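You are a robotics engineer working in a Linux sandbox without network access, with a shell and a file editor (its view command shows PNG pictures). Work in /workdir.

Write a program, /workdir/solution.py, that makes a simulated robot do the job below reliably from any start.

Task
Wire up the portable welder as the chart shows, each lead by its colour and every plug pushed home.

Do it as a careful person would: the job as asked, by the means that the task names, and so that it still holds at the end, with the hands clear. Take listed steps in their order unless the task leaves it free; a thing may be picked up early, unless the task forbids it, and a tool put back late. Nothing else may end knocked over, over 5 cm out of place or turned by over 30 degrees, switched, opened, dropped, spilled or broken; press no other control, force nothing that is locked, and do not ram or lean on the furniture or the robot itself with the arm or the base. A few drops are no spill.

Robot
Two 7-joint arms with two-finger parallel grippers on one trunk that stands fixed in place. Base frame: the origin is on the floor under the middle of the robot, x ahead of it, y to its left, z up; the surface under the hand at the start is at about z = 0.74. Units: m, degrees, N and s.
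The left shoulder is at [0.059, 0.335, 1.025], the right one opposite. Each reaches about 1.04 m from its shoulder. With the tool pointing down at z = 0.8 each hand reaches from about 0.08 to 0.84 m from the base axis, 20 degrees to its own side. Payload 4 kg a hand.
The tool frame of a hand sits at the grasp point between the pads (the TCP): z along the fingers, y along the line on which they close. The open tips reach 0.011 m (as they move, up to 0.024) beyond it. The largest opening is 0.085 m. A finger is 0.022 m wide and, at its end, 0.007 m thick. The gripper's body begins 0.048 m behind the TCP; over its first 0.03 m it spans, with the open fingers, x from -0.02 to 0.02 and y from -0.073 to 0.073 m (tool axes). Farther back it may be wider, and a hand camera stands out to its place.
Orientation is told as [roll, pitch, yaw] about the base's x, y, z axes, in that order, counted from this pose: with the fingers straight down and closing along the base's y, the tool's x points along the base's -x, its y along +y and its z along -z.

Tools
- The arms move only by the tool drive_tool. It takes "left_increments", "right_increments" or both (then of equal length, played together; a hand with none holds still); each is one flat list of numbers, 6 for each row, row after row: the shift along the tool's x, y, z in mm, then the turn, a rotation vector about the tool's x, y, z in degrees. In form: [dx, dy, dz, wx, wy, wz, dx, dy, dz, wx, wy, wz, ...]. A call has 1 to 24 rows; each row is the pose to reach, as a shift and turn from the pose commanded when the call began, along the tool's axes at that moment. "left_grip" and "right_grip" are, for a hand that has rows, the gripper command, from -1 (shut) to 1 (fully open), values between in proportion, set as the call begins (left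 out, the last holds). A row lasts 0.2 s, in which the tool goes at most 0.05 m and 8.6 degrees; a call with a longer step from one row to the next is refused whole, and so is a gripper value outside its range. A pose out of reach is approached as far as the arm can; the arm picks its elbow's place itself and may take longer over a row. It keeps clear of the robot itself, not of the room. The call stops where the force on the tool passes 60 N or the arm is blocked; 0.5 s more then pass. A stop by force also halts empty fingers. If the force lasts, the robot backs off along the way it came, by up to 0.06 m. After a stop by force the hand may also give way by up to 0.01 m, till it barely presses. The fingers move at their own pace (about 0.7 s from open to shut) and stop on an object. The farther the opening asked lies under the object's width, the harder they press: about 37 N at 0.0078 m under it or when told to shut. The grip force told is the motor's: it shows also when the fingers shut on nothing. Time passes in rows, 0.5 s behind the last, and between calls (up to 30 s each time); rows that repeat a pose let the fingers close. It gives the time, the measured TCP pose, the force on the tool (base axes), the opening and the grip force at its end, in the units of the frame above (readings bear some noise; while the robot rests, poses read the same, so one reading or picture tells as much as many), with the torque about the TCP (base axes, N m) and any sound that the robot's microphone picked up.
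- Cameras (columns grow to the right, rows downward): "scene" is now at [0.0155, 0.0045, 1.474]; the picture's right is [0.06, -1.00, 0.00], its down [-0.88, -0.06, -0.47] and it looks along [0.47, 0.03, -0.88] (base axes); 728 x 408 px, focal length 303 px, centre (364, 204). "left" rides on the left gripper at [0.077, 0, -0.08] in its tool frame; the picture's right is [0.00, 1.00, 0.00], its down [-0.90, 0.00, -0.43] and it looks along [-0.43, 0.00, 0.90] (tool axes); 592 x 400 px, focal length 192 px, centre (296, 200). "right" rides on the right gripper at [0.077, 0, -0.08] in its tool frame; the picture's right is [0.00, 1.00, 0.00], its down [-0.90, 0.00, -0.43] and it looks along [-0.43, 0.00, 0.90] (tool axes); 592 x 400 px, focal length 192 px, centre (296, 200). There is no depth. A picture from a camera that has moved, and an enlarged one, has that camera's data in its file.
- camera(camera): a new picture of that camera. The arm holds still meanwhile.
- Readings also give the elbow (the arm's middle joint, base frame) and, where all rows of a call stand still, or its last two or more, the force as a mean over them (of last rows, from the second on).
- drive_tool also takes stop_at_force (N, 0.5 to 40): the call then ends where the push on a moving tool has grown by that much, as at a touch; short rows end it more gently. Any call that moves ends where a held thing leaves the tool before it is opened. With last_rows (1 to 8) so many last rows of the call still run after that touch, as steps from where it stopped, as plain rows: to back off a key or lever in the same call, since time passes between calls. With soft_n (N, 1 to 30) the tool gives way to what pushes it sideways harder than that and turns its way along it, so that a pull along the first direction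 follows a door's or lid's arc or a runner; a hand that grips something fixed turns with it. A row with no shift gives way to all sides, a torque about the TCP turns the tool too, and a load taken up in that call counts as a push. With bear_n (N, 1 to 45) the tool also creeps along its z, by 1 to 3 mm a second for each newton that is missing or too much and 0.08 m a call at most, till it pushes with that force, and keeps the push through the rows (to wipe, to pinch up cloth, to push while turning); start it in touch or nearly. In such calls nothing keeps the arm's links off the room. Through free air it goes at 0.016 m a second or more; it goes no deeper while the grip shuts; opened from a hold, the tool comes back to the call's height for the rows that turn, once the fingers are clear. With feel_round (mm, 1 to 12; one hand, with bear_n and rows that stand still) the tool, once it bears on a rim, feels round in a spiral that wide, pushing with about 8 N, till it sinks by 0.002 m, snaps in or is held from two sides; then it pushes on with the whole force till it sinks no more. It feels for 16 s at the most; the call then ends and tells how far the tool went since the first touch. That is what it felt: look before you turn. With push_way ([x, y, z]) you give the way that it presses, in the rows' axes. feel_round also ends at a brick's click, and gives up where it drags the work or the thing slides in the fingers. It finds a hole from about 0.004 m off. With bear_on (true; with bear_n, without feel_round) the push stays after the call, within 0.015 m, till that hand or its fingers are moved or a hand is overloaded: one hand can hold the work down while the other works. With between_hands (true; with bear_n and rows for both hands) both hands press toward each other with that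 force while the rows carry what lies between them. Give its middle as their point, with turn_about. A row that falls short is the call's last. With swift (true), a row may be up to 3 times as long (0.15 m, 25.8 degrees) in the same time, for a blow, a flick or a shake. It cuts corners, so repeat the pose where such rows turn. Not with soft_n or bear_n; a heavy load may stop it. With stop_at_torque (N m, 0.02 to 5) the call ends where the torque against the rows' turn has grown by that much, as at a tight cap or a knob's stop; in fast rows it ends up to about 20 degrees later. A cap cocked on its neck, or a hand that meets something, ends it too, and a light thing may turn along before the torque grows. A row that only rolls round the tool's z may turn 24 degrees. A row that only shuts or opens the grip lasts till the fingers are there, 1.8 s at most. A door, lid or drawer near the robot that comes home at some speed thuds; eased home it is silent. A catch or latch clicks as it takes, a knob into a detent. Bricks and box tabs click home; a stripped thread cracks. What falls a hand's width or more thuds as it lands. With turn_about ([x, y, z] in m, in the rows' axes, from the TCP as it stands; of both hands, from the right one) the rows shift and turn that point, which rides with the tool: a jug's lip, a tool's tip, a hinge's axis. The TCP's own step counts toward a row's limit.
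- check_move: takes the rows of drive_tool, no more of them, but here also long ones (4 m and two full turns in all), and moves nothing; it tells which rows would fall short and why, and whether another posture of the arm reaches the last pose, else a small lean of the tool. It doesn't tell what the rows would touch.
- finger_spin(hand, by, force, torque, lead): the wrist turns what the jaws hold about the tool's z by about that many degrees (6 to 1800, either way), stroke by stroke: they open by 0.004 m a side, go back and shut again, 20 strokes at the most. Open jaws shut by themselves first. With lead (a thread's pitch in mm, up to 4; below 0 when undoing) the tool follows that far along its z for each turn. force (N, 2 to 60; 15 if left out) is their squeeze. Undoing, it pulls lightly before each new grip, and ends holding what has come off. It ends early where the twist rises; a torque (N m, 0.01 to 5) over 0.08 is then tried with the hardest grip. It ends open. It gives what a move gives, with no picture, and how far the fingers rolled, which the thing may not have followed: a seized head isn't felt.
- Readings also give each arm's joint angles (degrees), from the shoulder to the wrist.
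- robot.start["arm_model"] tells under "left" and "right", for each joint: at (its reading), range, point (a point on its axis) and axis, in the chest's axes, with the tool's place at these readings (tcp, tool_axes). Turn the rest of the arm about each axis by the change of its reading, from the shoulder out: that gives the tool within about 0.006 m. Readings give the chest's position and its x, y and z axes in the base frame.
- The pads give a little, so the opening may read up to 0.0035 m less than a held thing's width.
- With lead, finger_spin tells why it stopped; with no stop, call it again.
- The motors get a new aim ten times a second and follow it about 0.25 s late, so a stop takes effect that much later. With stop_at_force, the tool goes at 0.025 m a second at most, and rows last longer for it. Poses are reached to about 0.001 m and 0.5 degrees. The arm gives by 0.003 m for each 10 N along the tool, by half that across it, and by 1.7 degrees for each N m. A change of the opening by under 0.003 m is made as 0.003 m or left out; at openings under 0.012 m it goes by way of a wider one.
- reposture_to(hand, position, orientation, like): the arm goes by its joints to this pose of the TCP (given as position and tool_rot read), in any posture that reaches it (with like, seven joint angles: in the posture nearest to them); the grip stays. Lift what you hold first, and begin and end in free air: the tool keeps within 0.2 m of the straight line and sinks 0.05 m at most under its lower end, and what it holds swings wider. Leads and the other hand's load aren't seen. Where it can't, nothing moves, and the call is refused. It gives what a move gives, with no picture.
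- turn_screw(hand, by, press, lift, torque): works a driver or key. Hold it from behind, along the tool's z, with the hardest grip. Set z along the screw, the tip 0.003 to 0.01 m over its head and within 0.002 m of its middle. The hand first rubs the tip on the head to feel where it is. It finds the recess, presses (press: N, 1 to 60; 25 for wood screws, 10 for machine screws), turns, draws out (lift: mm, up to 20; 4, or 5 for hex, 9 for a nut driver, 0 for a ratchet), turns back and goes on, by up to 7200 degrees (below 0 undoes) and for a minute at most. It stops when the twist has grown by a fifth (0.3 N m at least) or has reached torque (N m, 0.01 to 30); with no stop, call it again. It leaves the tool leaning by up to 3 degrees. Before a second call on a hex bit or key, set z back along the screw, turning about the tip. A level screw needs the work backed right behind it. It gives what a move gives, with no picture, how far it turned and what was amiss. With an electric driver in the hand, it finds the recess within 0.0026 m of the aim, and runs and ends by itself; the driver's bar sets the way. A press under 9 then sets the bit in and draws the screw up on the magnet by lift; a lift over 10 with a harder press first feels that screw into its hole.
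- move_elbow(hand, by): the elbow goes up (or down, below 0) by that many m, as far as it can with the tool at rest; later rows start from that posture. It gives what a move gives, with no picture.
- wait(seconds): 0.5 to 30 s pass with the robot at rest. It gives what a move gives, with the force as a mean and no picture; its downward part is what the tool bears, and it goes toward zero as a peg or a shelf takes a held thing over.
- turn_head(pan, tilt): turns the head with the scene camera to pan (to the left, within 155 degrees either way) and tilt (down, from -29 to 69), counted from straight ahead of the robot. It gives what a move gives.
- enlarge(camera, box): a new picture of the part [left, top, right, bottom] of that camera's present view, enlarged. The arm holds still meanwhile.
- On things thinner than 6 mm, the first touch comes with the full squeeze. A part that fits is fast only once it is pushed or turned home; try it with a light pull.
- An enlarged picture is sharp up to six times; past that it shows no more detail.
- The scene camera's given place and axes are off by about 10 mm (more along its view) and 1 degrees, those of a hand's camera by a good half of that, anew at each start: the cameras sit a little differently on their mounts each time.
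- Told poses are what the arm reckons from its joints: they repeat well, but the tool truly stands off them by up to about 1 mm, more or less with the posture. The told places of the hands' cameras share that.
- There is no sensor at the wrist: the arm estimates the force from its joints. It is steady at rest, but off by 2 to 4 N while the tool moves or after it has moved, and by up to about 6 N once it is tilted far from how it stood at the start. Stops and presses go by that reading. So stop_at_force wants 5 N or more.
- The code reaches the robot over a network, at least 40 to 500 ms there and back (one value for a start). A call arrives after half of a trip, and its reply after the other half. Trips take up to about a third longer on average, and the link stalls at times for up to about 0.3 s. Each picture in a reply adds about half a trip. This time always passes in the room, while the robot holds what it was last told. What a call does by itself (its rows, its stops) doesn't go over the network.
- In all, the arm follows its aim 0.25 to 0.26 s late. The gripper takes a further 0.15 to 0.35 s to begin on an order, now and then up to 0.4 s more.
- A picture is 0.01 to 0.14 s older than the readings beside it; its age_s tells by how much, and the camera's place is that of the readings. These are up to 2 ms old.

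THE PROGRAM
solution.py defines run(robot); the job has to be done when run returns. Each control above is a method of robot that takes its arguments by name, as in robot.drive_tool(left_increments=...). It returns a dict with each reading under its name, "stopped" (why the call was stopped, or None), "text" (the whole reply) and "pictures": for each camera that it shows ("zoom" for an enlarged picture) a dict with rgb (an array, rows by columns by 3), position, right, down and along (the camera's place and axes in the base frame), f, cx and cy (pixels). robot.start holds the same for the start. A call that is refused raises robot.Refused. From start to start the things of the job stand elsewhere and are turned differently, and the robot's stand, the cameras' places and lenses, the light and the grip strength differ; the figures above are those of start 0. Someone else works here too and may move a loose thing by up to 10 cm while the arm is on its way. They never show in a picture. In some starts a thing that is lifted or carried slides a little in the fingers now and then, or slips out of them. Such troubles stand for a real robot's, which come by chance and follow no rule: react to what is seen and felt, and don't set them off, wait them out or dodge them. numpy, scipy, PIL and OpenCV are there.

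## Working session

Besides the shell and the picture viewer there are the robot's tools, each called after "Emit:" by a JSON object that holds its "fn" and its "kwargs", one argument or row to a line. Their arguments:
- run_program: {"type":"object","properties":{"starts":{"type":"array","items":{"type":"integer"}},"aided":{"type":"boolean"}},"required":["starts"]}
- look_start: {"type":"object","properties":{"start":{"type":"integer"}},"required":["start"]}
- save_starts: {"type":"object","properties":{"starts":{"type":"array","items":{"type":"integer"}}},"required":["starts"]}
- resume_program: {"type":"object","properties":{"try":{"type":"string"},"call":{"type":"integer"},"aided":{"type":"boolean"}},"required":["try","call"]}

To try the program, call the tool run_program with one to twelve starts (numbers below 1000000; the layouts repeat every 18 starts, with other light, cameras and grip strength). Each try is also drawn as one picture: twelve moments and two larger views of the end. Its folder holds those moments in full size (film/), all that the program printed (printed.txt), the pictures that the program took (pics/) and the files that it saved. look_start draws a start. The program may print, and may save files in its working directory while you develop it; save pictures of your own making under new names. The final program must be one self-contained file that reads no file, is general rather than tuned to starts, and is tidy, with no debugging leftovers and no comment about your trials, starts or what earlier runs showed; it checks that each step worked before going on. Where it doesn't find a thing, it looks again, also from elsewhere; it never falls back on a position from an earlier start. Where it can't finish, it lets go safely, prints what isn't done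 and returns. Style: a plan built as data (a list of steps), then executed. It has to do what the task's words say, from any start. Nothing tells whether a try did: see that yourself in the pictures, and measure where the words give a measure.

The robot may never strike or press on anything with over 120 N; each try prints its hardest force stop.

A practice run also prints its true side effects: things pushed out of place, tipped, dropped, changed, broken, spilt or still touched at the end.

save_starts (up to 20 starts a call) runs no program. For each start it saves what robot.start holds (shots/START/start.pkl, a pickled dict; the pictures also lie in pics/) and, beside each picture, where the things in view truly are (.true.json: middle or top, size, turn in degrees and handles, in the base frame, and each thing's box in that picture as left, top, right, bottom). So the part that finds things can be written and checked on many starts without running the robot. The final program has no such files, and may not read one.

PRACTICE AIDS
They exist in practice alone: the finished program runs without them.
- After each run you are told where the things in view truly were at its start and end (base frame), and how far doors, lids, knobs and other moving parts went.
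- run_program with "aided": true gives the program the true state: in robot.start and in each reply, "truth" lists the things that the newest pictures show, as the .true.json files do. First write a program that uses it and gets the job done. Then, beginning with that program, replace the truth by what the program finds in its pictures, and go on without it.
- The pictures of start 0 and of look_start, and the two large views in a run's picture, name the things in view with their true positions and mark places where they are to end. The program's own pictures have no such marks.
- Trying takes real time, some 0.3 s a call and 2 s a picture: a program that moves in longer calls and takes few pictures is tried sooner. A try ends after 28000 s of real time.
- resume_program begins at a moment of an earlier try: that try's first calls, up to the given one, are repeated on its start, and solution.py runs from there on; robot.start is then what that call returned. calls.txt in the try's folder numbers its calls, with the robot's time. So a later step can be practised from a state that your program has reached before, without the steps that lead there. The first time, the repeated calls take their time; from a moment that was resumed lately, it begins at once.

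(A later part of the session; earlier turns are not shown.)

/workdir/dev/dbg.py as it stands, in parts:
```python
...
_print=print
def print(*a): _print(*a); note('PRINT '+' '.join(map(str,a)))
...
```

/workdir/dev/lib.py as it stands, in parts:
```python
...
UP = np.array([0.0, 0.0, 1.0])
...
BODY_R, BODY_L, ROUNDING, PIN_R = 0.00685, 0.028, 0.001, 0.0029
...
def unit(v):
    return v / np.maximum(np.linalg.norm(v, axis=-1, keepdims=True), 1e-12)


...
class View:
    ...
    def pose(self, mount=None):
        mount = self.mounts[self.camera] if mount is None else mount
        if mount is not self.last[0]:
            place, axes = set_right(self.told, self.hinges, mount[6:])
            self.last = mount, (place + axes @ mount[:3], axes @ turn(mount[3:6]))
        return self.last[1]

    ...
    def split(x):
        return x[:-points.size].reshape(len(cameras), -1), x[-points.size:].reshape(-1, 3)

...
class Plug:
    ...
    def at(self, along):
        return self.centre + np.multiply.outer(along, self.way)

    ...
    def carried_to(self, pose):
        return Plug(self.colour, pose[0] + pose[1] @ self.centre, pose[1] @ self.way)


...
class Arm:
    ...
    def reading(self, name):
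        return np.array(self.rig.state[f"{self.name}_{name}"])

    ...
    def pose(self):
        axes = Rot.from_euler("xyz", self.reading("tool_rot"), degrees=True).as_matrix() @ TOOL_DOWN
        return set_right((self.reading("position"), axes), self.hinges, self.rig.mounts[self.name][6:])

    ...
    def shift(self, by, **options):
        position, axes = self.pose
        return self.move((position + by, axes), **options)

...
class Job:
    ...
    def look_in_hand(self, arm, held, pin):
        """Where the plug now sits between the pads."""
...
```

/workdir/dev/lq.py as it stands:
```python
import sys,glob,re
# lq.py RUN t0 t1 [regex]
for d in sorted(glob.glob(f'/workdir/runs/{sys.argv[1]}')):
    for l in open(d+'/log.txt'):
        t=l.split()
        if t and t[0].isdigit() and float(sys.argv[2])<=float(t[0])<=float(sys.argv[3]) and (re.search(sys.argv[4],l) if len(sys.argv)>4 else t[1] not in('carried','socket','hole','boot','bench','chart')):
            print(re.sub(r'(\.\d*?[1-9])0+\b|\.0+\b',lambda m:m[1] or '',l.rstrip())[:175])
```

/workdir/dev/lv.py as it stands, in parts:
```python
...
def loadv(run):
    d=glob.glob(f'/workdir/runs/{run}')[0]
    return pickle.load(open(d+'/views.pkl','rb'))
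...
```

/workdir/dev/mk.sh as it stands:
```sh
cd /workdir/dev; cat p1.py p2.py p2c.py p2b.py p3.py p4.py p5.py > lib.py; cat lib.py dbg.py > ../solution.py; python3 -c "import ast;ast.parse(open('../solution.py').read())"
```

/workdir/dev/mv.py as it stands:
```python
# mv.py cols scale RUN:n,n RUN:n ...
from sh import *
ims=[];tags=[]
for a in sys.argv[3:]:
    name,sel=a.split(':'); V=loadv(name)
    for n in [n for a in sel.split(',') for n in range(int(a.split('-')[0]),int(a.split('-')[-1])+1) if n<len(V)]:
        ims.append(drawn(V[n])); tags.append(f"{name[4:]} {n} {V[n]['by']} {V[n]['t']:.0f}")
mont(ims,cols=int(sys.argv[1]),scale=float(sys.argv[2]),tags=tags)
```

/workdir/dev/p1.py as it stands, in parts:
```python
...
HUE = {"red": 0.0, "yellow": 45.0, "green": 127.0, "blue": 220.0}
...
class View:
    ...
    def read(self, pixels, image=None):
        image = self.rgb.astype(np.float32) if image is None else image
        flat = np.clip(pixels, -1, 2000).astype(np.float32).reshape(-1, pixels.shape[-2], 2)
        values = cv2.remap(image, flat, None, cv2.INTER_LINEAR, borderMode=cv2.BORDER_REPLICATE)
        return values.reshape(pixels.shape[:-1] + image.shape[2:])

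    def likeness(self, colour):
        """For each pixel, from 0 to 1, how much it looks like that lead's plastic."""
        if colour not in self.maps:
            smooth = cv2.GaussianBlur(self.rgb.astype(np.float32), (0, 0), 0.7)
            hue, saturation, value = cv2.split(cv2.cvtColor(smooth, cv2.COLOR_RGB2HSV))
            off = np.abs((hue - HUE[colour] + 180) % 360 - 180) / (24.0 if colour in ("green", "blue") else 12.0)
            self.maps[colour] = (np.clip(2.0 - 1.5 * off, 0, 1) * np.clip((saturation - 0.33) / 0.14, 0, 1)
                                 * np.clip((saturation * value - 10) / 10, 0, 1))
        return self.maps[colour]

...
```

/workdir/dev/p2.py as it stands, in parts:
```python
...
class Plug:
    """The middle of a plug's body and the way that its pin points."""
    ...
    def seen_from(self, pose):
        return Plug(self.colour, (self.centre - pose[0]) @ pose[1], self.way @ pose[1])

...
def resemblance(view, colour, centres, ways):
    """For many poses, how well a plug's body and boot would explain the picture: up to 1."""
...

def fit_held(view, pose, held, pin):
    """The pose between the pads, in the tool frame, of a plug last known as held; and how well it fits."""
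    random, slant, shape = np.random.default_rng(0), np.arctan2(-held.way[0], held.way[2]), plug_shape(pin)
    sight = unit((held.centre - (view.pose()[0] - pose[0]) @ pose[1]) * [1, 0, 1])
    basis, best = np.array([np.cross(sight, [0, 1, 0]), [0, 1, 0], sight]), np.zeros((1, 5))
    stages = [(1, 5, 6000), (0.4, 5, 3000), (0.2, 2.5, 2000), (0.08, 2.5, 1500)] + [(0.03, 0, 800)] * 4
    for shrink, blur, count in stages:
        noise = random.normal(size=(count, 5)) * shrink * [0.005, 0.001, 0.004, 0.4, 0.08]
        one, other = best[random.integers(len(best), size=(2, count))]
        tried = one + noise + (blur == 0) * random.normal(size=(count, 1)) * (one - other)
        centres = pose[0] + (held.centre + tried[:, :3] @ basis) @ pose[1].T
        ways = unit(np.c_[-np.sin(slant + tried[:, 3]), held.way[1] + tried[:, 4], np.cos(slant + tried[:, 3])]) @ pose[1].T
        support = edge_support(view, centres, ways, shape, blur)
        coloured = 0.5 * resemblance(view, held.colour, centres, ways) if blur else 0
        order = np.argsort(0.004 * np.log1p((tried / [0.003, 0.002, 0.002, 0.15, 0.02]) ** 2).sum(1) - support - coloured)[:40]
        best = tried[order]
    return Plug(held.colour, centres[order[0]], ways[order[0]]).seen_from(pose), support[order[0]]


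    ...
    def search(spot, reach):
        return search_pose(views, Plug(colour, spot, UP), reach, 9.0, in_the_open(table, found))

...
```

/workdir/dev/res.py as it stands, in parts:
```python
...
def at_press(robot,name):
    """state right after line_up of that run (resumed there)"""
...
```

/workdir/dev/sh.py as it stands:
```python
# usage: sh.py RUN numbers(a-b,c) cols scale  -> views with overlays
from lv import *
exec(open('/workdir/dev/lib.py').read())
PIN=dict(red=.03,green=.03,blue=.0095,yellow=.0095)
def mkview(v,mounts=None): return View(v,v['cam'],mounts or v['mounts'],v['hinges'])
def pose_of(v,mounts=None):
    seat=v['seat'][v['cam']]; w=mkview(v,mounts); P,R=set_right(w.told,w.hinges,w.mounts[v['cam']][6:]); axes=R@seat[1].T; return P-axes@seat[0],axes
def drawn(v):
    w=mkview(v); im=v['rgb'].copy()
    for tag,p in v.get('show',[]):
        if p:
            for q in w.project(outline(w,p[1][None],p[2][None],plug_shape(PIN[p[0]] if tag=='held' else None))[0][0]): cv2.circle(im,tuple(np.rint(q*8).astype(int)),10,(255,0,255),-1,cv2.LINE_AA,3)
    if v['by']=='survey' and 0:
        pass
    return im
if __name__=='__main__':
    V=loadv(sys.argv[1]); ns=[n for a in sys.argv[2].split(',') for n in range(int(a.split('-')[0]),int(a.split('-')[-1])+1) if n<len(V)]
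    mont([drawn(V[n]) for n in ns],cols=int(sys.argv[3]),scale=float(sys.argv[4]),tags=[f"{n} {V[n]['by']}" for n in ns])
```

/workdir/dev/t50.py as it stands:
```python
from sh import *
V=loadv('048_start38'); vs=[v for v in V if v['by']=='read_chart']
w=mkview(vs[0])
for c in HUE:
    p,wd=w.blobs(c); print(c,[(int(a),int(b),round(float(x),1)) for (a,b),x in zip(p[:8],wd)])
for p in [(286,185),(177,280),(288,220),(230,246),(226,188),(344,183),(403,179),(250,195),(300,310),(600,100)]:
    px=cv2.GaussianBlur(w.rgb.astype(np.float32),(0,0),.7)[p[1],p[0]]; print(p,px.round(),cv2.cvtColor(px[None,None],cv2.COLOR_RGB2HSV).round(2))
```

Emit:
{"fn": "resume_program", "kwargs": {
  "try": "048_start32",
  "call": 61
}}

```text
start 32: the program ran to its end; ended at 141 s after 14 calls; force stops 0; side effects: pw yellow lead a is still touched; picture: runs/051_start32/film.png
truly, at the start (base frame, m): yellow lead middle [0.273, 0.173, 0.742]; yellow plug middle [0.298, 0.051, 0.747], turned 21.0 degrees; yellow plug middle [0.335, 0.065, 0.747], turned 21.0 degrees; blue lead middle [0.424, -0.267, 0.743]; blue plug middle [0.405, -0.146, 0.747], turned -174.0 degrees; blue plug middle [0.445, -0.143, 0.747], turned -166.0 degrees; red lead middle [0.356, 0.091, 0.743]; red plug middle [0.352, -0.041, 0.747], turned -141.0 degrees; red plug middle [0.385, -0.019, 0.747], turned 28.0 degrees; green lead middle [0.341, -0.266, 0.743]; green plug middle [0.293, -0.14, 0.747], turned -4.0 degrees; green plug middle [0.332, -0.131, 0.747], turned 2.0 degrees; lens stand middle [0.535, 0.083, 0.795], turned -77.0 degrees; stylus stand middle [0.539, -0.239, 0.797], turned -87.0 degrees; portable welder middle [0.534, -0.075, 0.776], turned -89.0 degrees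; earth block middle [0.511, -0.341, 0.76], turned -90.0 degrees
truly, at the end (base frame, m): yellow lead middle [0.475, 0.192, 0.778]; yellow plug middle [0.507, 0.195, 0.805], turned 13.0 degrees; yellow plug middle [0.346, 0.065, 0.749], turned 132.0 degrees; blue lead middle [0.424, -0.267, 0.743]; blue plug middle [0.405, -0.146, 0.747], turned -174.0 degrees; blue plug middle [0.445, -0.143, 0.747], turned -166.0 degrees; red lead middle [0.357, 0.092, 0.743]; red plug middle [0.352, -0.041, 0.747], turned -144.0 degrees; red plug middle [0.385, -0.019, 0.747], turned 28.0 degrees; green lead middle [0.341, -0.266, 0.743]; green plug middle [0.293, -0.14, 0.747], turned -4.0 degrees; green plug middle [0.332, -0.131, 0.747], turned 2.0 degrees; battery pack middle [0.534, 0.199, 0.765], turned -82.0 degrees; lens stand middle [0.535, 0.083, 0.795], turned -77.0 degrees; wooden tray middle [0.46, 0.415, 0.749], turned -90.0 degrees; purple cloth middle [0.459, 0.419, 0.753], its own corners [[0.333, 0.509, 0.746], [0.332, 0.323, 0.748], [0.603, 0.35, 0.746], [0.596, 0.506, 0.746]], 64% lying open
truly, parts that move: pink mailer left inner wall turns from 90 (shut) to 0 (open) degrees: 0 at the start, 0 to 0 on the way, 0 at the end; pink mailer left wall top turns from 90 (shut) to 0 (open) degrees: 0 at the start, 0 to 0 on the way, 0 at the end
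start 0.0 -0.0 z 3.5 F 0 0 0 | 0 -0.2 0.2 z 1.7 F 0 0 0 | 1 -0.2 -0.0 z 0.2 F -1 0 2 | 2 -0.6 -0.7 z -1.2 F -4 -2 4 | 3 -0.5 -0.7 z -1.7 F -7 -5 8 | 4 -0.7 -0.8 z -3.6 F -8 -6 10 | 5 -0.2 -0.5 z -4.1 F -9 -8 13 | 6 0.7 -0.4 z -4.0 F -10 -10 17 | 7 1.2 0.0 z -4.5 F -10 -12 19 | 8 1.6 0.1 z -4.8 F -7 -10 21 | 9 1.7 -0.1 z -4.8 F -6 -10 22 | 10 1.7 -0.2 z -4.8 F -5 -10 25 | 11 1.7 -0.1 z -5.4 F -3 -10 27 | 12 1.2 -0.4 z -9.1 F 1 -9 25 snap | seen 0.2 -1.0 z -7.6 F 1 -9 25 snap | 5.726276568241831
```

Emit:
{"fn": "resume_program", "kwargs": {
  "try": "048_start36",
  "call": 280
}}

```text
start 36: the program ran to its end; ended at 700 s after 16 calls; force stops 0; side effects: pw welder is still touched; pw blue lead a is still touched; picture: runs/052_start36/film.png
truly, at the start (base frame, m): yellow lead middle [0.295, 0.31, 0.744]; yellow plug middle [0.285, 0.187, 0.747], turned 66.0 degrees; yellow plug middle [0.326, 0.19, 0.747], turned -172.0 degrees; blue lead middle [0.445, -0.263, 0.743]; blue plug middle [0.398, -0.156, 0.747], turned -146.0 degrees; blue plug middle [0.433, -0.137, 0.747], turned -142.0 degrees; red lead middle [0.293, 0.185, 0.743]; red plug middle [0.307, 0.05, 0.747], turned -77.0 degrees; red plug middle [0.346, 0.062, 0.747], turned -2.0 degrees; green lead middle [0.308, -0.245, 0.743]; green plug middle [0.278, -0.114, 0.747], turned -10.0 degrees; green plug middle [0.318, -0.11, 0.747], turned -5.0 degrees; stylus stand middle [0.527, -0.141, 0.797], turned -83.0 degrees; earth block middle [0.516, -0.248, 0.76], turned -86.0 degrees; lens stand middle [0.471, 0.169, 0.795], turned -83.0 degrees; battery pack middle [0.455, 0.277, 0.765], turned -84.0 degrees
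truly, at the end (base frame, m): yellow lead middle [0.455, 0.171, 0.818]; yellow plug middle [0.465, 0.037, 0.826], turned -113.0 degrees; yellow plug middle [0.425, 0.274, 0.804], turned 13.0 degrees; blue lead middle [0.439, -0.024, 0.833]; blue plug middle [0.467, 0.079, 0.827], turned 167.0 degrees; blue plug middle [0.33, -0.102, 0.749], turned 151.0 degrees; red lead middle [0.535, -0.09, 0.898]; red plug middle [0.497, -0.144, 0.784], turned -29.0 degrees; red plug middle [0.461, -0.048, 0.816], turned 19.0 degrees; green lead middle [0.468, -0.151, 0.818]; green plug middle [0.463, -0.006, 0.816], turned -161.0 degrees; green plug middle [0.486, -0.25, 0.784], turned 172.0 degrees; portable welder middle [0.486, 0.014, 0.776], turned -93.0 degrees; lens stand middle [0.471, 0.169, 0.795], turned -83.0 degrees; battery pack middle [0.455, 0.277, 0.765], turned -84.0 degrees; stylus stand middle [0.527, -0.141, 0.797], turned -83.0 degrees
truly, parts that move: pink mailer left inner wall turns from 90 (shut) to 0 (open) degrees: 0 at the start, 0 to 0 on the way, 0 at the end; pink mailer left wall top turns from 90 (shut) to 0 (open) degrees: 0 at the start, 0 to 0 on the way, 0 at the end; pink mailer left outer wall turns from 90 (shut) to 0 (open) degrees: -0 at the start, -0 to -0 on the way, -0 at the end; pink mailer left front ear turns from 90 (shut) to 0 (open) degrees: -0 at the start, -0 to -0 on the way, -0 at the end; pink mailer left back ear turns from 90 (shut) to 0 (open) degrees: 0 at the start, 0 to 0 on the way, 0 at the end
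start 0.9 -0.2 z 3.9 F 0 0 0 | 0 0.7 0.2 z 3.8 F 1 -2 3 | 1 0.8 0.2 z 3.5 F 1 -1 7 | 2 1.1 0.3 z 3.4 F 2 1 10 | 3 1.8 0.1 z 2.7 F 5 1 13 | 4 1.7 -0.1 z 2.2 F 7 2 15 | 5 1.0 -0.0 z 1.1 F 8 0 17 | 6 0.7 -0.2 z 0.2 F 9 0 19 | 7 0.4 -0.2 z 0.1 F 8 -1 23 | 8 0.8 -0.0 z -1.2 F 10 -2 24 | 9 -0.6 0.3 z -5.2 F 9 -1 22 | 10 -0.1 0.4 z -8.7 F 9 0 21 | 11 0.1 0.4 z -9.1 F 8 1 23 | 12 0.4 0.3 z -10.3 F 9 1 23 | 13 0.3 0.4 z -10.4 F 8 2 27 | 14 0.1 0.4 z -10.4 F 9 1 30 | seen -1.5 0.0 z 0.5 F 9 1 30 | 54.9379810849235
```

```bash
cd /workdir/dev; cat > x10.py <<'E'
def _run(robot):
    NAME={353:'048_start31',660:'048_start31',125:'048_start32',349:'048_start37',676:'048_start36'}[round(robot.start['time_s'])]
    job,arm,held,socket,pin=at_press(robot,NAME)
    place=job.bench.sockets[socket]; free=arm.reading('ft_force')
    def tell(tag):
        p=held.carried_to(arm.pose)
        _print(tag,*np.round(1000*(p.centre-place)[:2],1),'z',round(1000*(p.at(BODY_L/2+pin)-place)[2],1),'F',*np.round(arm.reading('ft_force')-free).astype(int),*job.rig.heard.split(),end=' | ')
    tell('start')
    out=unit(unit((place-arm.shoulder)*[1,1,0])+unit(arm.pose[1][:,2]*[1,1,0]))
    bent=0
    for k in range(16):
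        F=arm.reading('ft_force')-free; z=arm.pose[0][2]
        if k<2: off=0.6*(place-held.carried_to(arm.pose).centre)*[1,1,0]
        else:
            lat=F*[1,1,0]; off=-0.3*bent*out+0.0002*unit(lat)*max(np.linalg.norm(lat)-3,0)
        arm.shift(off-UP*0.0025)
        bent=0.0025-(z-arm.pose[0][2])
        tell(k)
        if job.rig.snapped or (arm.reading('ft_force')-free)[2]>28: break
    held=job.look_in_hand(arm,held,pin); tell('seen'); _print(np.degrees(np.arccos(-held.carried_to(arm.pose).way[2])))
E
cat lib.py dbg.py res.py x10.py > ../solution.py
```

```text
(no output)
```

Emit:
{"fn": "resume_program", "kwargs": {
  "try": "048_start37",
  "call": 185
}}

```text
start 37: the program ran to its end; ended at 361 s after 11 calls; force stops 0; side effects: pw yellow lead a is still touched; picture: runs/053_start37/film.png
truly, at the start (base frame, m): yellow lead middle [0.339, 0.277, 0.743]; yellow plug middle [0.344, 0.153, 0.747], turned -158.0 degrees; yellow plug middle [0.383, 0.161, 0.747], turned -156.0 degrees; blue lead middle [0.46, -0.207, 0.743]; blue plug middle [0.435, -0.085, 0.747], turned -65.0 degrees; blue plug middle [0.475, -0.084, 0.747], turned -139.0 degrees; red lead middle [0.442, 0.293, 0.743]; red plug middle [0.468, 0.161, 0.747], turned -150.0 degrees; red plug middle [0.506, 0.174, 0.747], turned 7.0 degrees; green lead middle [0.41, -0.106, 0.743]; green plug middle [0.428, 0.008, 0.747], turned 1.0 degrees; green plug middle [0.467, 0.013, 0.747], turned -7.0 degrees; stylus stand middle [0.597, -0.143, 0.797], turned -93.0 degrees; earth block middle [0.586, -0.249, 0.76], turned -81.0 degrees; portable welder middle [0.577, 0.019, 0.776], turned -85.0 degrees; round tin middle [0.605, -0.395, 0.748], turned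 -90.0 degrees
truly, at the end (base frame, m): yellow lead middle [0.619, 0.14, 0.863]; yellow plug middle [0.582, 0.277, 0.804], turned -58.0 degrees; yellow plug middle [0.553, 0.037, 0.826], turned -30.0 degrees; blue lead middle [0.466, -0.206, 0.743]; blue plug middle [0.461, -0.083, 0.747], turned -179.0 degrees; blue plug middle [0.476, -0.084, 0.747], turned -20.0 degrees; red lead middle [0.442, 0.293, 0.743]; red plug middle [0.506, 0.174, 0.747], turned 8.0 degrees; green lead middle [0.599, -0.148, 0.829]; green plug middle [0.556, -0.254, 0.784], turned 166.0 degrees; green plug middle [0.557, -0.004, 0.816], turned -150.0 degrees; battery pack middle [0.61, 0.283, 0.765], turned -80.0 degrees; lens stand middle [0.602, 0.18, 0.795], turned -83.0 degrees; wooden tray middle [0.51, 0.515, 0.749], turned -90.0 degrees; portable welder middle [0.577, 0.019, 0.776], turned -85.0 degrees; purple cloth middle [0.509, 0.519, 0.753], its own corners [[0.383, 0.609, 0.746], [0.382, 0.423, 0.748], [0.653, 0.45, 0.746], [0.646, 0.606, 0.746]], 64% lying open
start 0.8 -0.2 z 4.3 F 0 0 0 | 0 -0.6 -0.3 z 1.1 F -2 0 -1 | 1 -0.2 -0.2 z -0.2 F -1 0 3 | 2 -0.1 -0.5 z -0.9 F 0 0 4 | 3 -0.1 -0.5 z -1.7 F -1 -1 4 | 4 -0.2 -0.5 z -1.7 F 0 -1 6 | 5 -0.3 -0.8 z -3.3 F -2 -1 8 | 6 -0.3 -0.8 z -3.6 F -1 -1 10 | 7 -0.6 -0.6 z -3.8 F -1 0 11 | 8 -0.6 -0.6 z -4.5 F -1 -1 13 | 9 -0.8 -0.3 z -8.5 F 0 -1 11 snap | seen -0.2 -0.3 z -9.3 F 0 -1 11 snap | 2.367528390759174
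```

Emit:
{"fn": "resume_program", "kwargs": {
  "try": "048_start32",
  "call": 61
}}

```text
start 32: the program ran to its end; ended at 135 s after 9 calls; force stops 0; side effects: pw yellow lead a is still touched; picture: runs/054_start32/film.png
truly, at the start (base frame, m): yellow lead middle [0.273, 0.173, 0.742]; yellow plug middle [0.298, 0.051, 0.747], turned 21.0 degrees; yellow plug middle [0.335, 0.065, 0.747], turned 21.0 degrees; blue lead middle [0.424, -0.267, 0.743]; blue plug middle [0.405, -0.146, 0.747], turned -174.0 degrees; blue plug middle [0.445, -0.143, 0.747], turned -166.0 degrees; red lead middle [0.356, 0.091, 0.743]; red plug middle [0.352, -0.041, 0.747], turned -141.0 degrees; red plug middle [0.385, -0.019, 0.747], turned 28.0 degrees; green lead middle [0.341, -0.266, 0.743]; green plug middle [0.293, -0.14, 0.747], turned -4.0 degrees; green plug middle [0.332, -0.131, 0.747], turned 2.0 degrees; lens stand middle [0.535, 0.083, 0.795], turned -77.0 degrees; stylus stand middle [0.539, -0.239, 0.797], turned -87.0 degrees; portable welder middle [0.534, -0.075, 0.776], turned -89.0 degrees; earth block middle [0.511, -0.341, 0.76], turned -90.0 degrees
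truly, at the end (base frame, m): yellow lead middle [0.474, 0.191, 0.779]; yellow plug middle [0.505, 0.195, 0.804], turned 12.0 degrees; yellow plug middle [0.346, 0.065, 0.749], turned 132.0 degrees; blue lead middle [0.424, -0.267, 0.743]; blue plug middle [0.405, -0.146, 0.747], turned -174.0 degrees; blue plug middle [0.445, -0.143, 0.747], turned -166.0 degrees; red lead middle [0.357, 0.092, 0.743]; red plug middle [0.352, -0.041, 0.747], turned -144.0 degrees; red plug middle [0.385, -0.019, 0.747], turned 28.0 degrees; green lead middle [0.341, -0.266, 0.743]; green plug middle [0.332, -0.131, 0.747], turned 2.0 degrees; battery pack middle [0.534, 0.199, 0.765], turned -82.0 degrees; lens stand middle [0.535, 0.083, 0.795], turned -77.0 degrees; wooden tray middle [0.46, 0.415, 0.749], turned -90.0 degrees; purple cloth middle [0.459, 0.419, 0.753], its own corners [[0.333, 0.509, 0.746], [0.332, 0.323, 0.748], [0.603, 0.35, 0.746], [0.596, 0.506, 0.746]], 64% lying open; portable welder middle [0.534, -0.075, 0.776], turned -89.0 degrees
start 0.0 -0.0 z 3.5 F 0 0 0 | 0 -0.2 0.2 z 1.6 F 0 0 0 | 1 -0.2 -0.0 z 0.2 F -1 0 2 | 2 -0.6 -0.7 z -1.1 F -4 -2 4 | 3 -0.7 -0.9 z -1.6 F -3 -2 7 | 4 -1.0 -1.0 z -3.2 F -4 -2 8 | 5 -1.0 -1.0 z -3.7 F -3 -2 11 | 6 -1.0 -1.1 z -4.5 F -4 -3 13 | 7 -1.0 -1.2 z -8.5 F 0 0 10 snap | seen -0.5 -1.1 z -9.1 F 0 0 10 snap | 0.9893104781907722
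```

```bash
cd /workdir/dev; python3 lq.py 048_start36 380 760 'route|PRINT|lifted|carried|fetch|no snap|adopted|moved|out |held|grip' | cut -c1-200;  python3 lq.py 048_start31 530 565 . | cut -c1-200; awk '$1>535 && $1<563' ../runs/048_start31/calls.log | cut -c1-210
```

```text
415 route arm=left socket=('welder', 3) style=[78 0 0.03 0] s=0 at=[0.343 0.073 0.747] gcost=0.475 cost=2.7 tried=1
418 close #53 moved=[0.089 -0.142 0.34] way=[0.255 -0.967 0.011] shares=[1 1 1 0.878] ahead=1 reverse=0.467
426 grip style=(78, 0, 0.03, 0) width=14.1 force=32
432 lifted z=0.856 F=[0.8 -0.2 -0.5]
432 held #54 at=[-4.6 0.442 20.5] by=[-0.162 0.442 -0.412] slant=77 wy=0.009 support=0.646
439 carried q=[71 38 -8.1 104 60 65 -139] F=[0.3 -0.4 -1.1]
439 held #55 at=[-4.4 0.455 20.5] by=[0.12 0.012 -0.059] slant=78 wy=0.01 support=0.554
443 held #58 at=[-4.3 0.409 20.2] by=[0.162 -0.046 -0.208] slant=77 wy=0.006 support=0.62
452 press n=26 heard=['snap'] went=[-0.709 -1.4 -33] F=[-0.7 -0.4 -1] st=: it sank and bears again, or is held from
487 route arm=left socket=('stylus', 0) style=[78 0 0.03 0] s=0 at=[0.299 0.037 0.749] gcost=0 cost=2.7 tried=1
490 close #62 moved=[-0.029 0.172 0.044] way=[-0.883 -0.446 -0.146] shares=[1 0.959 0.98 0.837] ahead=1 reverse=0.467
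497 grip style=(78, 0, 0.03, 0) width=14.1 force=32
514 lifted z=1.1 F=[0.9 -1.3 -1.1]
514 held #63 at=[-4.3 0.442 16.3] by=[1.1 0.442 -0.776] slant=78 wy=0.003 support=0.74
529 carried q=[69 46 -8 98 71 58 -135] F=[-0.6 0.1 -1.4]
529 held #64 at=[-4.5 0.453 16.6] by=[-0.203 0.011 0.297] slant=79 wy=0.007 support=0.649
533 held #67 at=[-5 0.484 17.2] by=[-0.494 0.031 0.572] slant=79 wy=0.003 support=0.668
542 press n=26 heard=['snap'] went=[0.093 -1.9 -36] F=[-1.1 0.1 -0.9] st=: it sank and bears again, or is held from
587 route arm=left socket=None style=[70 -8 0.022 0] s=0 at=[0.434 -0.136 0.747] gcost=2.2 cost=3.4 tried=1
599 grip style=(70, -8, 0.022, 0) width=13.7 force=32
608 fetched width=13.7 F=[0.7 -0.3 -0.2]
640 route arm=right socket=('welder', 0) style=[70 0 0.03 0] s=0 at=[0.4 -0.161 0.747] gcost=0.32 cost=2.5 tried=1
643 close #75 moved=[-0.114 -0.08 -0.033] way=[-0.446 0.895 -0] shares=[1 0.98 0.878 1] ahead=1 reverse=0.466
652 grip style=(70, 0, 0.03, 0) width=14.1 force=33
657 lifted z=0.857 F=[1.2 0.4 -0.8]
657 held #76 at=[-4.3 -0.012 23.3] by=[-0.064 -0.012 1.2] slant=70 wy=0.006 support=0.598
668 carried q=[32 50 -61 113 88 81 -139] F=[-0.8 0.5 -1.4]
668 held #77 at=[2.5 -0.352 21.2] by=[6.8 -0.34 -2.1] slant=43 wy=-0.016 support=0.425
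673 held #80 at=[3.3 -0.323 20] by=[0.872 0.029 -1.3] slant=43 wy=-0.012 support=0.418
682 held #81 at=[10.4 0.076 10.2] by=[7.1 0.399 -9.8] slant=38 wy=-0.016 support=0.445
682 no snap depth=-0.943 lean=2.7
685 held #82 at=[3.4 0.162 19] by=[0.977 0.514 -2.3] slant=61 wy=-0.017 support=0.375
702 PRINT blue lead: the arm can't bring the plug to its socket
719 route arm=right socket=('welder', 0) style=[78 0 0.03 0] s=0 at=[0.351 0.123 0.752] gcost=0 cost=1.6 tried=1
722 close #86 moved=[0.252 -0.151 -0.121] way=[-0.741 0.487 -0.463] shares=[1 0.98 1 1] ahead=1 reverse=0.467
729 grip style=(78, 0, 0.03, 0) width=13.7 force=33
734 lifted z=0.86 F=[1.3 0.9 -1.2]
734 held #87 at=[-5.6 -0.054 17.8] by=[-0.623 -0.054 0.893] slant=79 wy=-0.002 support=0.629
740 carried q=[63 53 -25.3 83 73 78 -133] F=[-0.2 0.6 -1.9]
740 held #88 at=[-5.1 -0.023 17.3] by=[0.438 0.031 -0.512] slant=79 wy=-0 support=0.558
744 held #91 at=[-5.8 -0.025 18] by=[-0.646 -0.001 0.725] slant=79 wy=-0.002 support=0.642
530 route arm=right socket=('battery', 0) style=[78 0 0.03 0] s=0 at=[0.396 0.113 0.75] gcost=3.2 cost=5.5 tried=1
533 close #74 moved=[0.345 0.298 0.068] way=[-0.394 -0.907 -0.148] shares=[1 1 0.939 0.735] ahead=1 reverse=0.467
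538 touch short=[-0.29 -0.378 -0.081] F=[0.1 1.4 0.5] stopped=False
543 grip style=(78, 0, 0.03, 0) width=13.7 force=0
548 lifted z=0.857 F=[0.8 0.8 -1]
548 held #75 at=[6.7 0.082 27.5] by=[11.5 0.082 10.4] slant=68 wy=-0.227 support=0.221
562 PRINT yellow lead: the plug can't be made out in the fingers
537.7 shut_on drive r n10 cmd=[-1.2 -2.0 -30] got=[-1.5 -2.4 -30] F=[-0.1, 0.5, 0.7] T=[-0.05, 0.02, 0.0] w=30.0 p=[0.399 0.119 0.767] q=[24.5 75 -72 75 69 80 -28.2]  
542.8 shut_on drive r n2 cmd=[0.0 0.0 0.0] got=[5.4 -2.8 0.1] F=[0.3, 0.8, -0.5] T=[0.01, -0.05, 0.02] w=13.7 p=[0.404 0.116 0.767] q=[24.6 75 -72 74 69 81 -28.1]  stopped in row 1 (right hand): the force on th
547.8 plug_in drive r n8 cmd=[-5.1 3.2 90] got=[-5.6 2.7 90] F=[0.8, 0.8, -1.0] T=[-0.03, 0.16, 0.06] w=15.7 p=[0.399 0.118 0.857] q=[24.8 68 -76 71 63 88 -24.9]  
550.1 put_back drive r n4 cmd=[-0.0 0.0 43] got=[-0.1 0.3 44] F=[0.3, 0.2, -0.6] T=[-0.05, 0.06, -0.02] w=15.7 p=[0.398 0.119 0.901] q=[25.3 65 -78 67 61 93 -23.3]  
551.8 put_back drive r n4 cmd=[0.6 0.2 -43] got=[0.4 -0.5 -44] F=[-0.8, 0.7, -0.2] T=[0.0, -0.03, -0.04] w=15.7 p=[0.399 0.118 0.857] q=[24.6 68 -75 71 63 88 -24.8]  
553.4 put_back drive r n4 cmd=[0.2 0.7 -60] got=[-0.3 1.1 -60] F=[-0.4, 0.2, -1.1] T=[0.04, -0.03, -0.01] w=15.7 p=[0.399 0.119 0.797] q=[24.5 73 -73 73 66 83 -26.4]  
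556.3 put_back drive r n10 cmd=[0.5 -0.4 -28.9] got=[1.6 -0.3 -28.8] F=[-1.2, 0.1, 2.6] T=[-0.01, -0.05, 0.05] w=15.7 p=[0.4 0.119 0.769] q=[24.6 75 -72 74 69 81 -27.2]  
557.9 put_back drive r n2 cmd=[0.0 0.0 0.0] got=[-0.2 0.0 0.2] F=[-1.2, 0.4, 2.2] T=[-0.02, -0.05, 0.03] w=30.5 p=[0.4 0.119 0.769] q=[24.6 75 -72 74 69 81 -27.2]  
562.1 withdraw drive r n15 cmd=[0.5 1.2 302] got=[-1.4 0.8 301] F=[0.6, 0.2, -0.5] T=[-0.05, 0.15, -0.06] w=30.5 p=[0.398 0.120 1.1] q=[32 53 -77 46 54 108 -12.4]  
```

```bash
cd /workdir/dev; python3 mv.py 3 0.7 048_start36:76,77,80 048_start31:74,75; grep -n "542.8\|passed its limit" ../runs/048_start31/calls.txt | cut -c1-500
```

```text
254:254 542.8 s drive_tool
```

View /workdir/v/a.png

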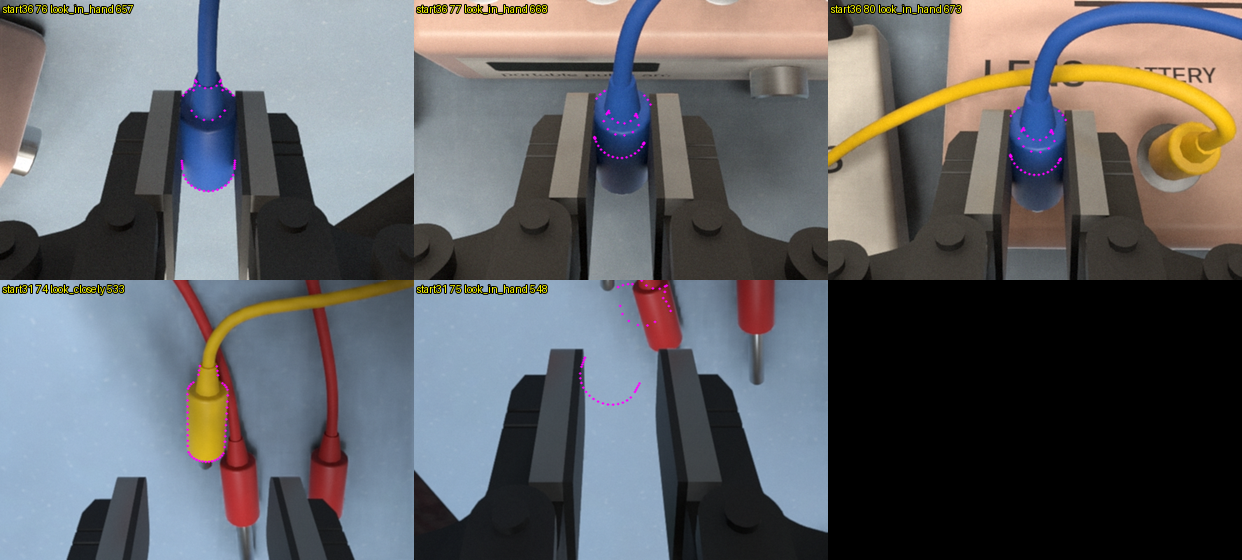

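```bash
cd /workdir/dev; mkdir -p old9; cp p*.py old9/; python3 - <<'E'
import re
def sub(f,a,b,n=1):
    s=open(f).read(); assert s.count(a)==n,(f,a,s.count(a)); open(f,'w').write(s.replace(a,b))
sub('p1.py','''        """For each pixel, from 0 to 1, how much it looks like that lead's plastic."""''','''        """For each pixel, from 0 to 1, how much it looks like that lead's plastic. Overexposed yellow turns to lemon."""''')
sub('p1.py','''            off = np.abs((hue - HUE[colour] + 180) % 360 - 180) /''','''            glare = 9 * np.clip((value - 235) / 15, 0, 1) * (colour == "yellow")
            off = np.abs((hue - HUE[colour] - glare + 180) % 360 - 180) /''')
sub('p2.py','def fit_held(view, pose, held, pin):\n    """The pose between the pads, in the tool frame, of a plug last known as held; and how well it fits."""',
 'def fit_held(view, pose, held, pin, trust):\n    """The pose between the pads, in the tool frame, of a plug last known as held; and how well it fits.\n\n    trust is the weight of the plug\'s colour, against its edges, in the rough search.\n    """')
sub('p2.py','coloured = 0.5 * resemblance(view, held.colour','coloured = trust * resemblance(view, held.colour')
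E
cat > t52.py <<'E'
from sh import *
import glob,time
rows=[]
for d in sorted(glob.glob('../runs/04[128]_start*')):
    V=loadv(d.split('/')[-1]); prev=None
    L=[l for l in open(d+'/log.txt') if ' held #' in l]
    for l in L:
        sup=float(l.split('support=')[1]); n=int(l.split('#')[1].split()[0])
        if sup<0.5:
            v=V[n]; w=mkview(v); pose=pose_of(v); c=v['show'][0][1]; new=Plug(*c).seen_from(pose)
            pl=[x for x in L if int(x.split('#')[1].split()[0])<n]
            if not pl or int(l.split()[0])-int(pl[-1].split()[0])>30: continue
            m=int(pl[-1].split('#')[1].split()[0]); old=Plug(*V[m]['show'][0][1]).seen_from(pose_of(V[m]))
            out=[]
            for tr in (0.5,0.15,0):
                t=time.time(); p,s=fit_held(w,pose,old,PIN[c[0]],tr); out.append(f"{np.degrees(np.arctan2(-p.way[0],p.way[2])):.0f} {(1000*p.centre[[0,2]]).round()} {s:.2f}")
            print(d[-11:],n,c[0],f"was {np.degrees(np.arctan2(-old.way[0],old.way[2])):.0f} |",' | '.join(out),f'{time.time()-t:.1f}s')
E
sh mk.sh; python3 t52.py | head -50; python3 t50.py | head -4
```

```text
041_start27 55 blue was 77 | 77 [-3. 23.] 0.50 | 77 [-4. 24.] 0.50 | 77 [-4. 24.] 0.50 0.1s
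041_start29 19 green was 70 | 71 [-5. 22.] 0.43 | 70 [-4. 20.] 0.49 | 71 [-4. 20.] 0.49 0.2s
041_start29 22 green was 71 | 71 [-4. 20.] 0.48 | 71 [-4. 20.] 0.48 | 71 [-4. 21.] 0.49 0.2s
042_start32 123 red was 76 | 76 [-4. 21.] 0.49 | 76 [-4. 20.] 0.49 | 76 [-4. 20.] 0.49 0.2s
042_start34 19 green was 78 | 78 [-4. 21.] 0.49 | 78 [-4. 20.] 0.49 | 78 [-5. 21.] 0.48 0.1s
048_start36 77 blue was 70 | 43 [ 2. 21.] 0.43 | 70 [-3. 22.] 0.52 | 70 [-3. 22.] 0.51 0.1s
048_start36 80 blue was 43 | 43 [ 3. 20.] 0.42 | 71 [-4. 22.] 0.51 | 43 [ 3. 21.] 0.42 0.1s
048_start36 81 blue was 43 | 38 [10. 10.] 0.45 | 40 [-6. 32.] 0.52 | 37 [ 2. 21.] 0.48 0.1s
048_start36 82 blue was 38 | 56 [10. 10.] 0.37 | 42 [11. 13.] 0.42 | 37 [11. 11.] 0.44 0.1s
red [(403, 179, 6.1), (373, 269, 5.6), (402, 213, 2.3), (372, 217, 2.2), (384, 215, 2.1), (371, 228, 2.1), (371, 229, 2.1), (383, 215, 2.1)]
yellow [(285, 185, 6.6), (177, 280, 5.8), (174, 251, 2.6), (289, 242, 2.4), (197, 248, 2.3), (197, 249, 2.3), (249, 246, 2.2), (234, 246, 2.2)]
green [(344, 182, 5.3), (463, 264, 4.5), (463, 235, 1.5)]
blue [(226, 188, 5.3), (270, 275, 5.0), (264, 223, 1.8), (231, 223, 1.7)]
```

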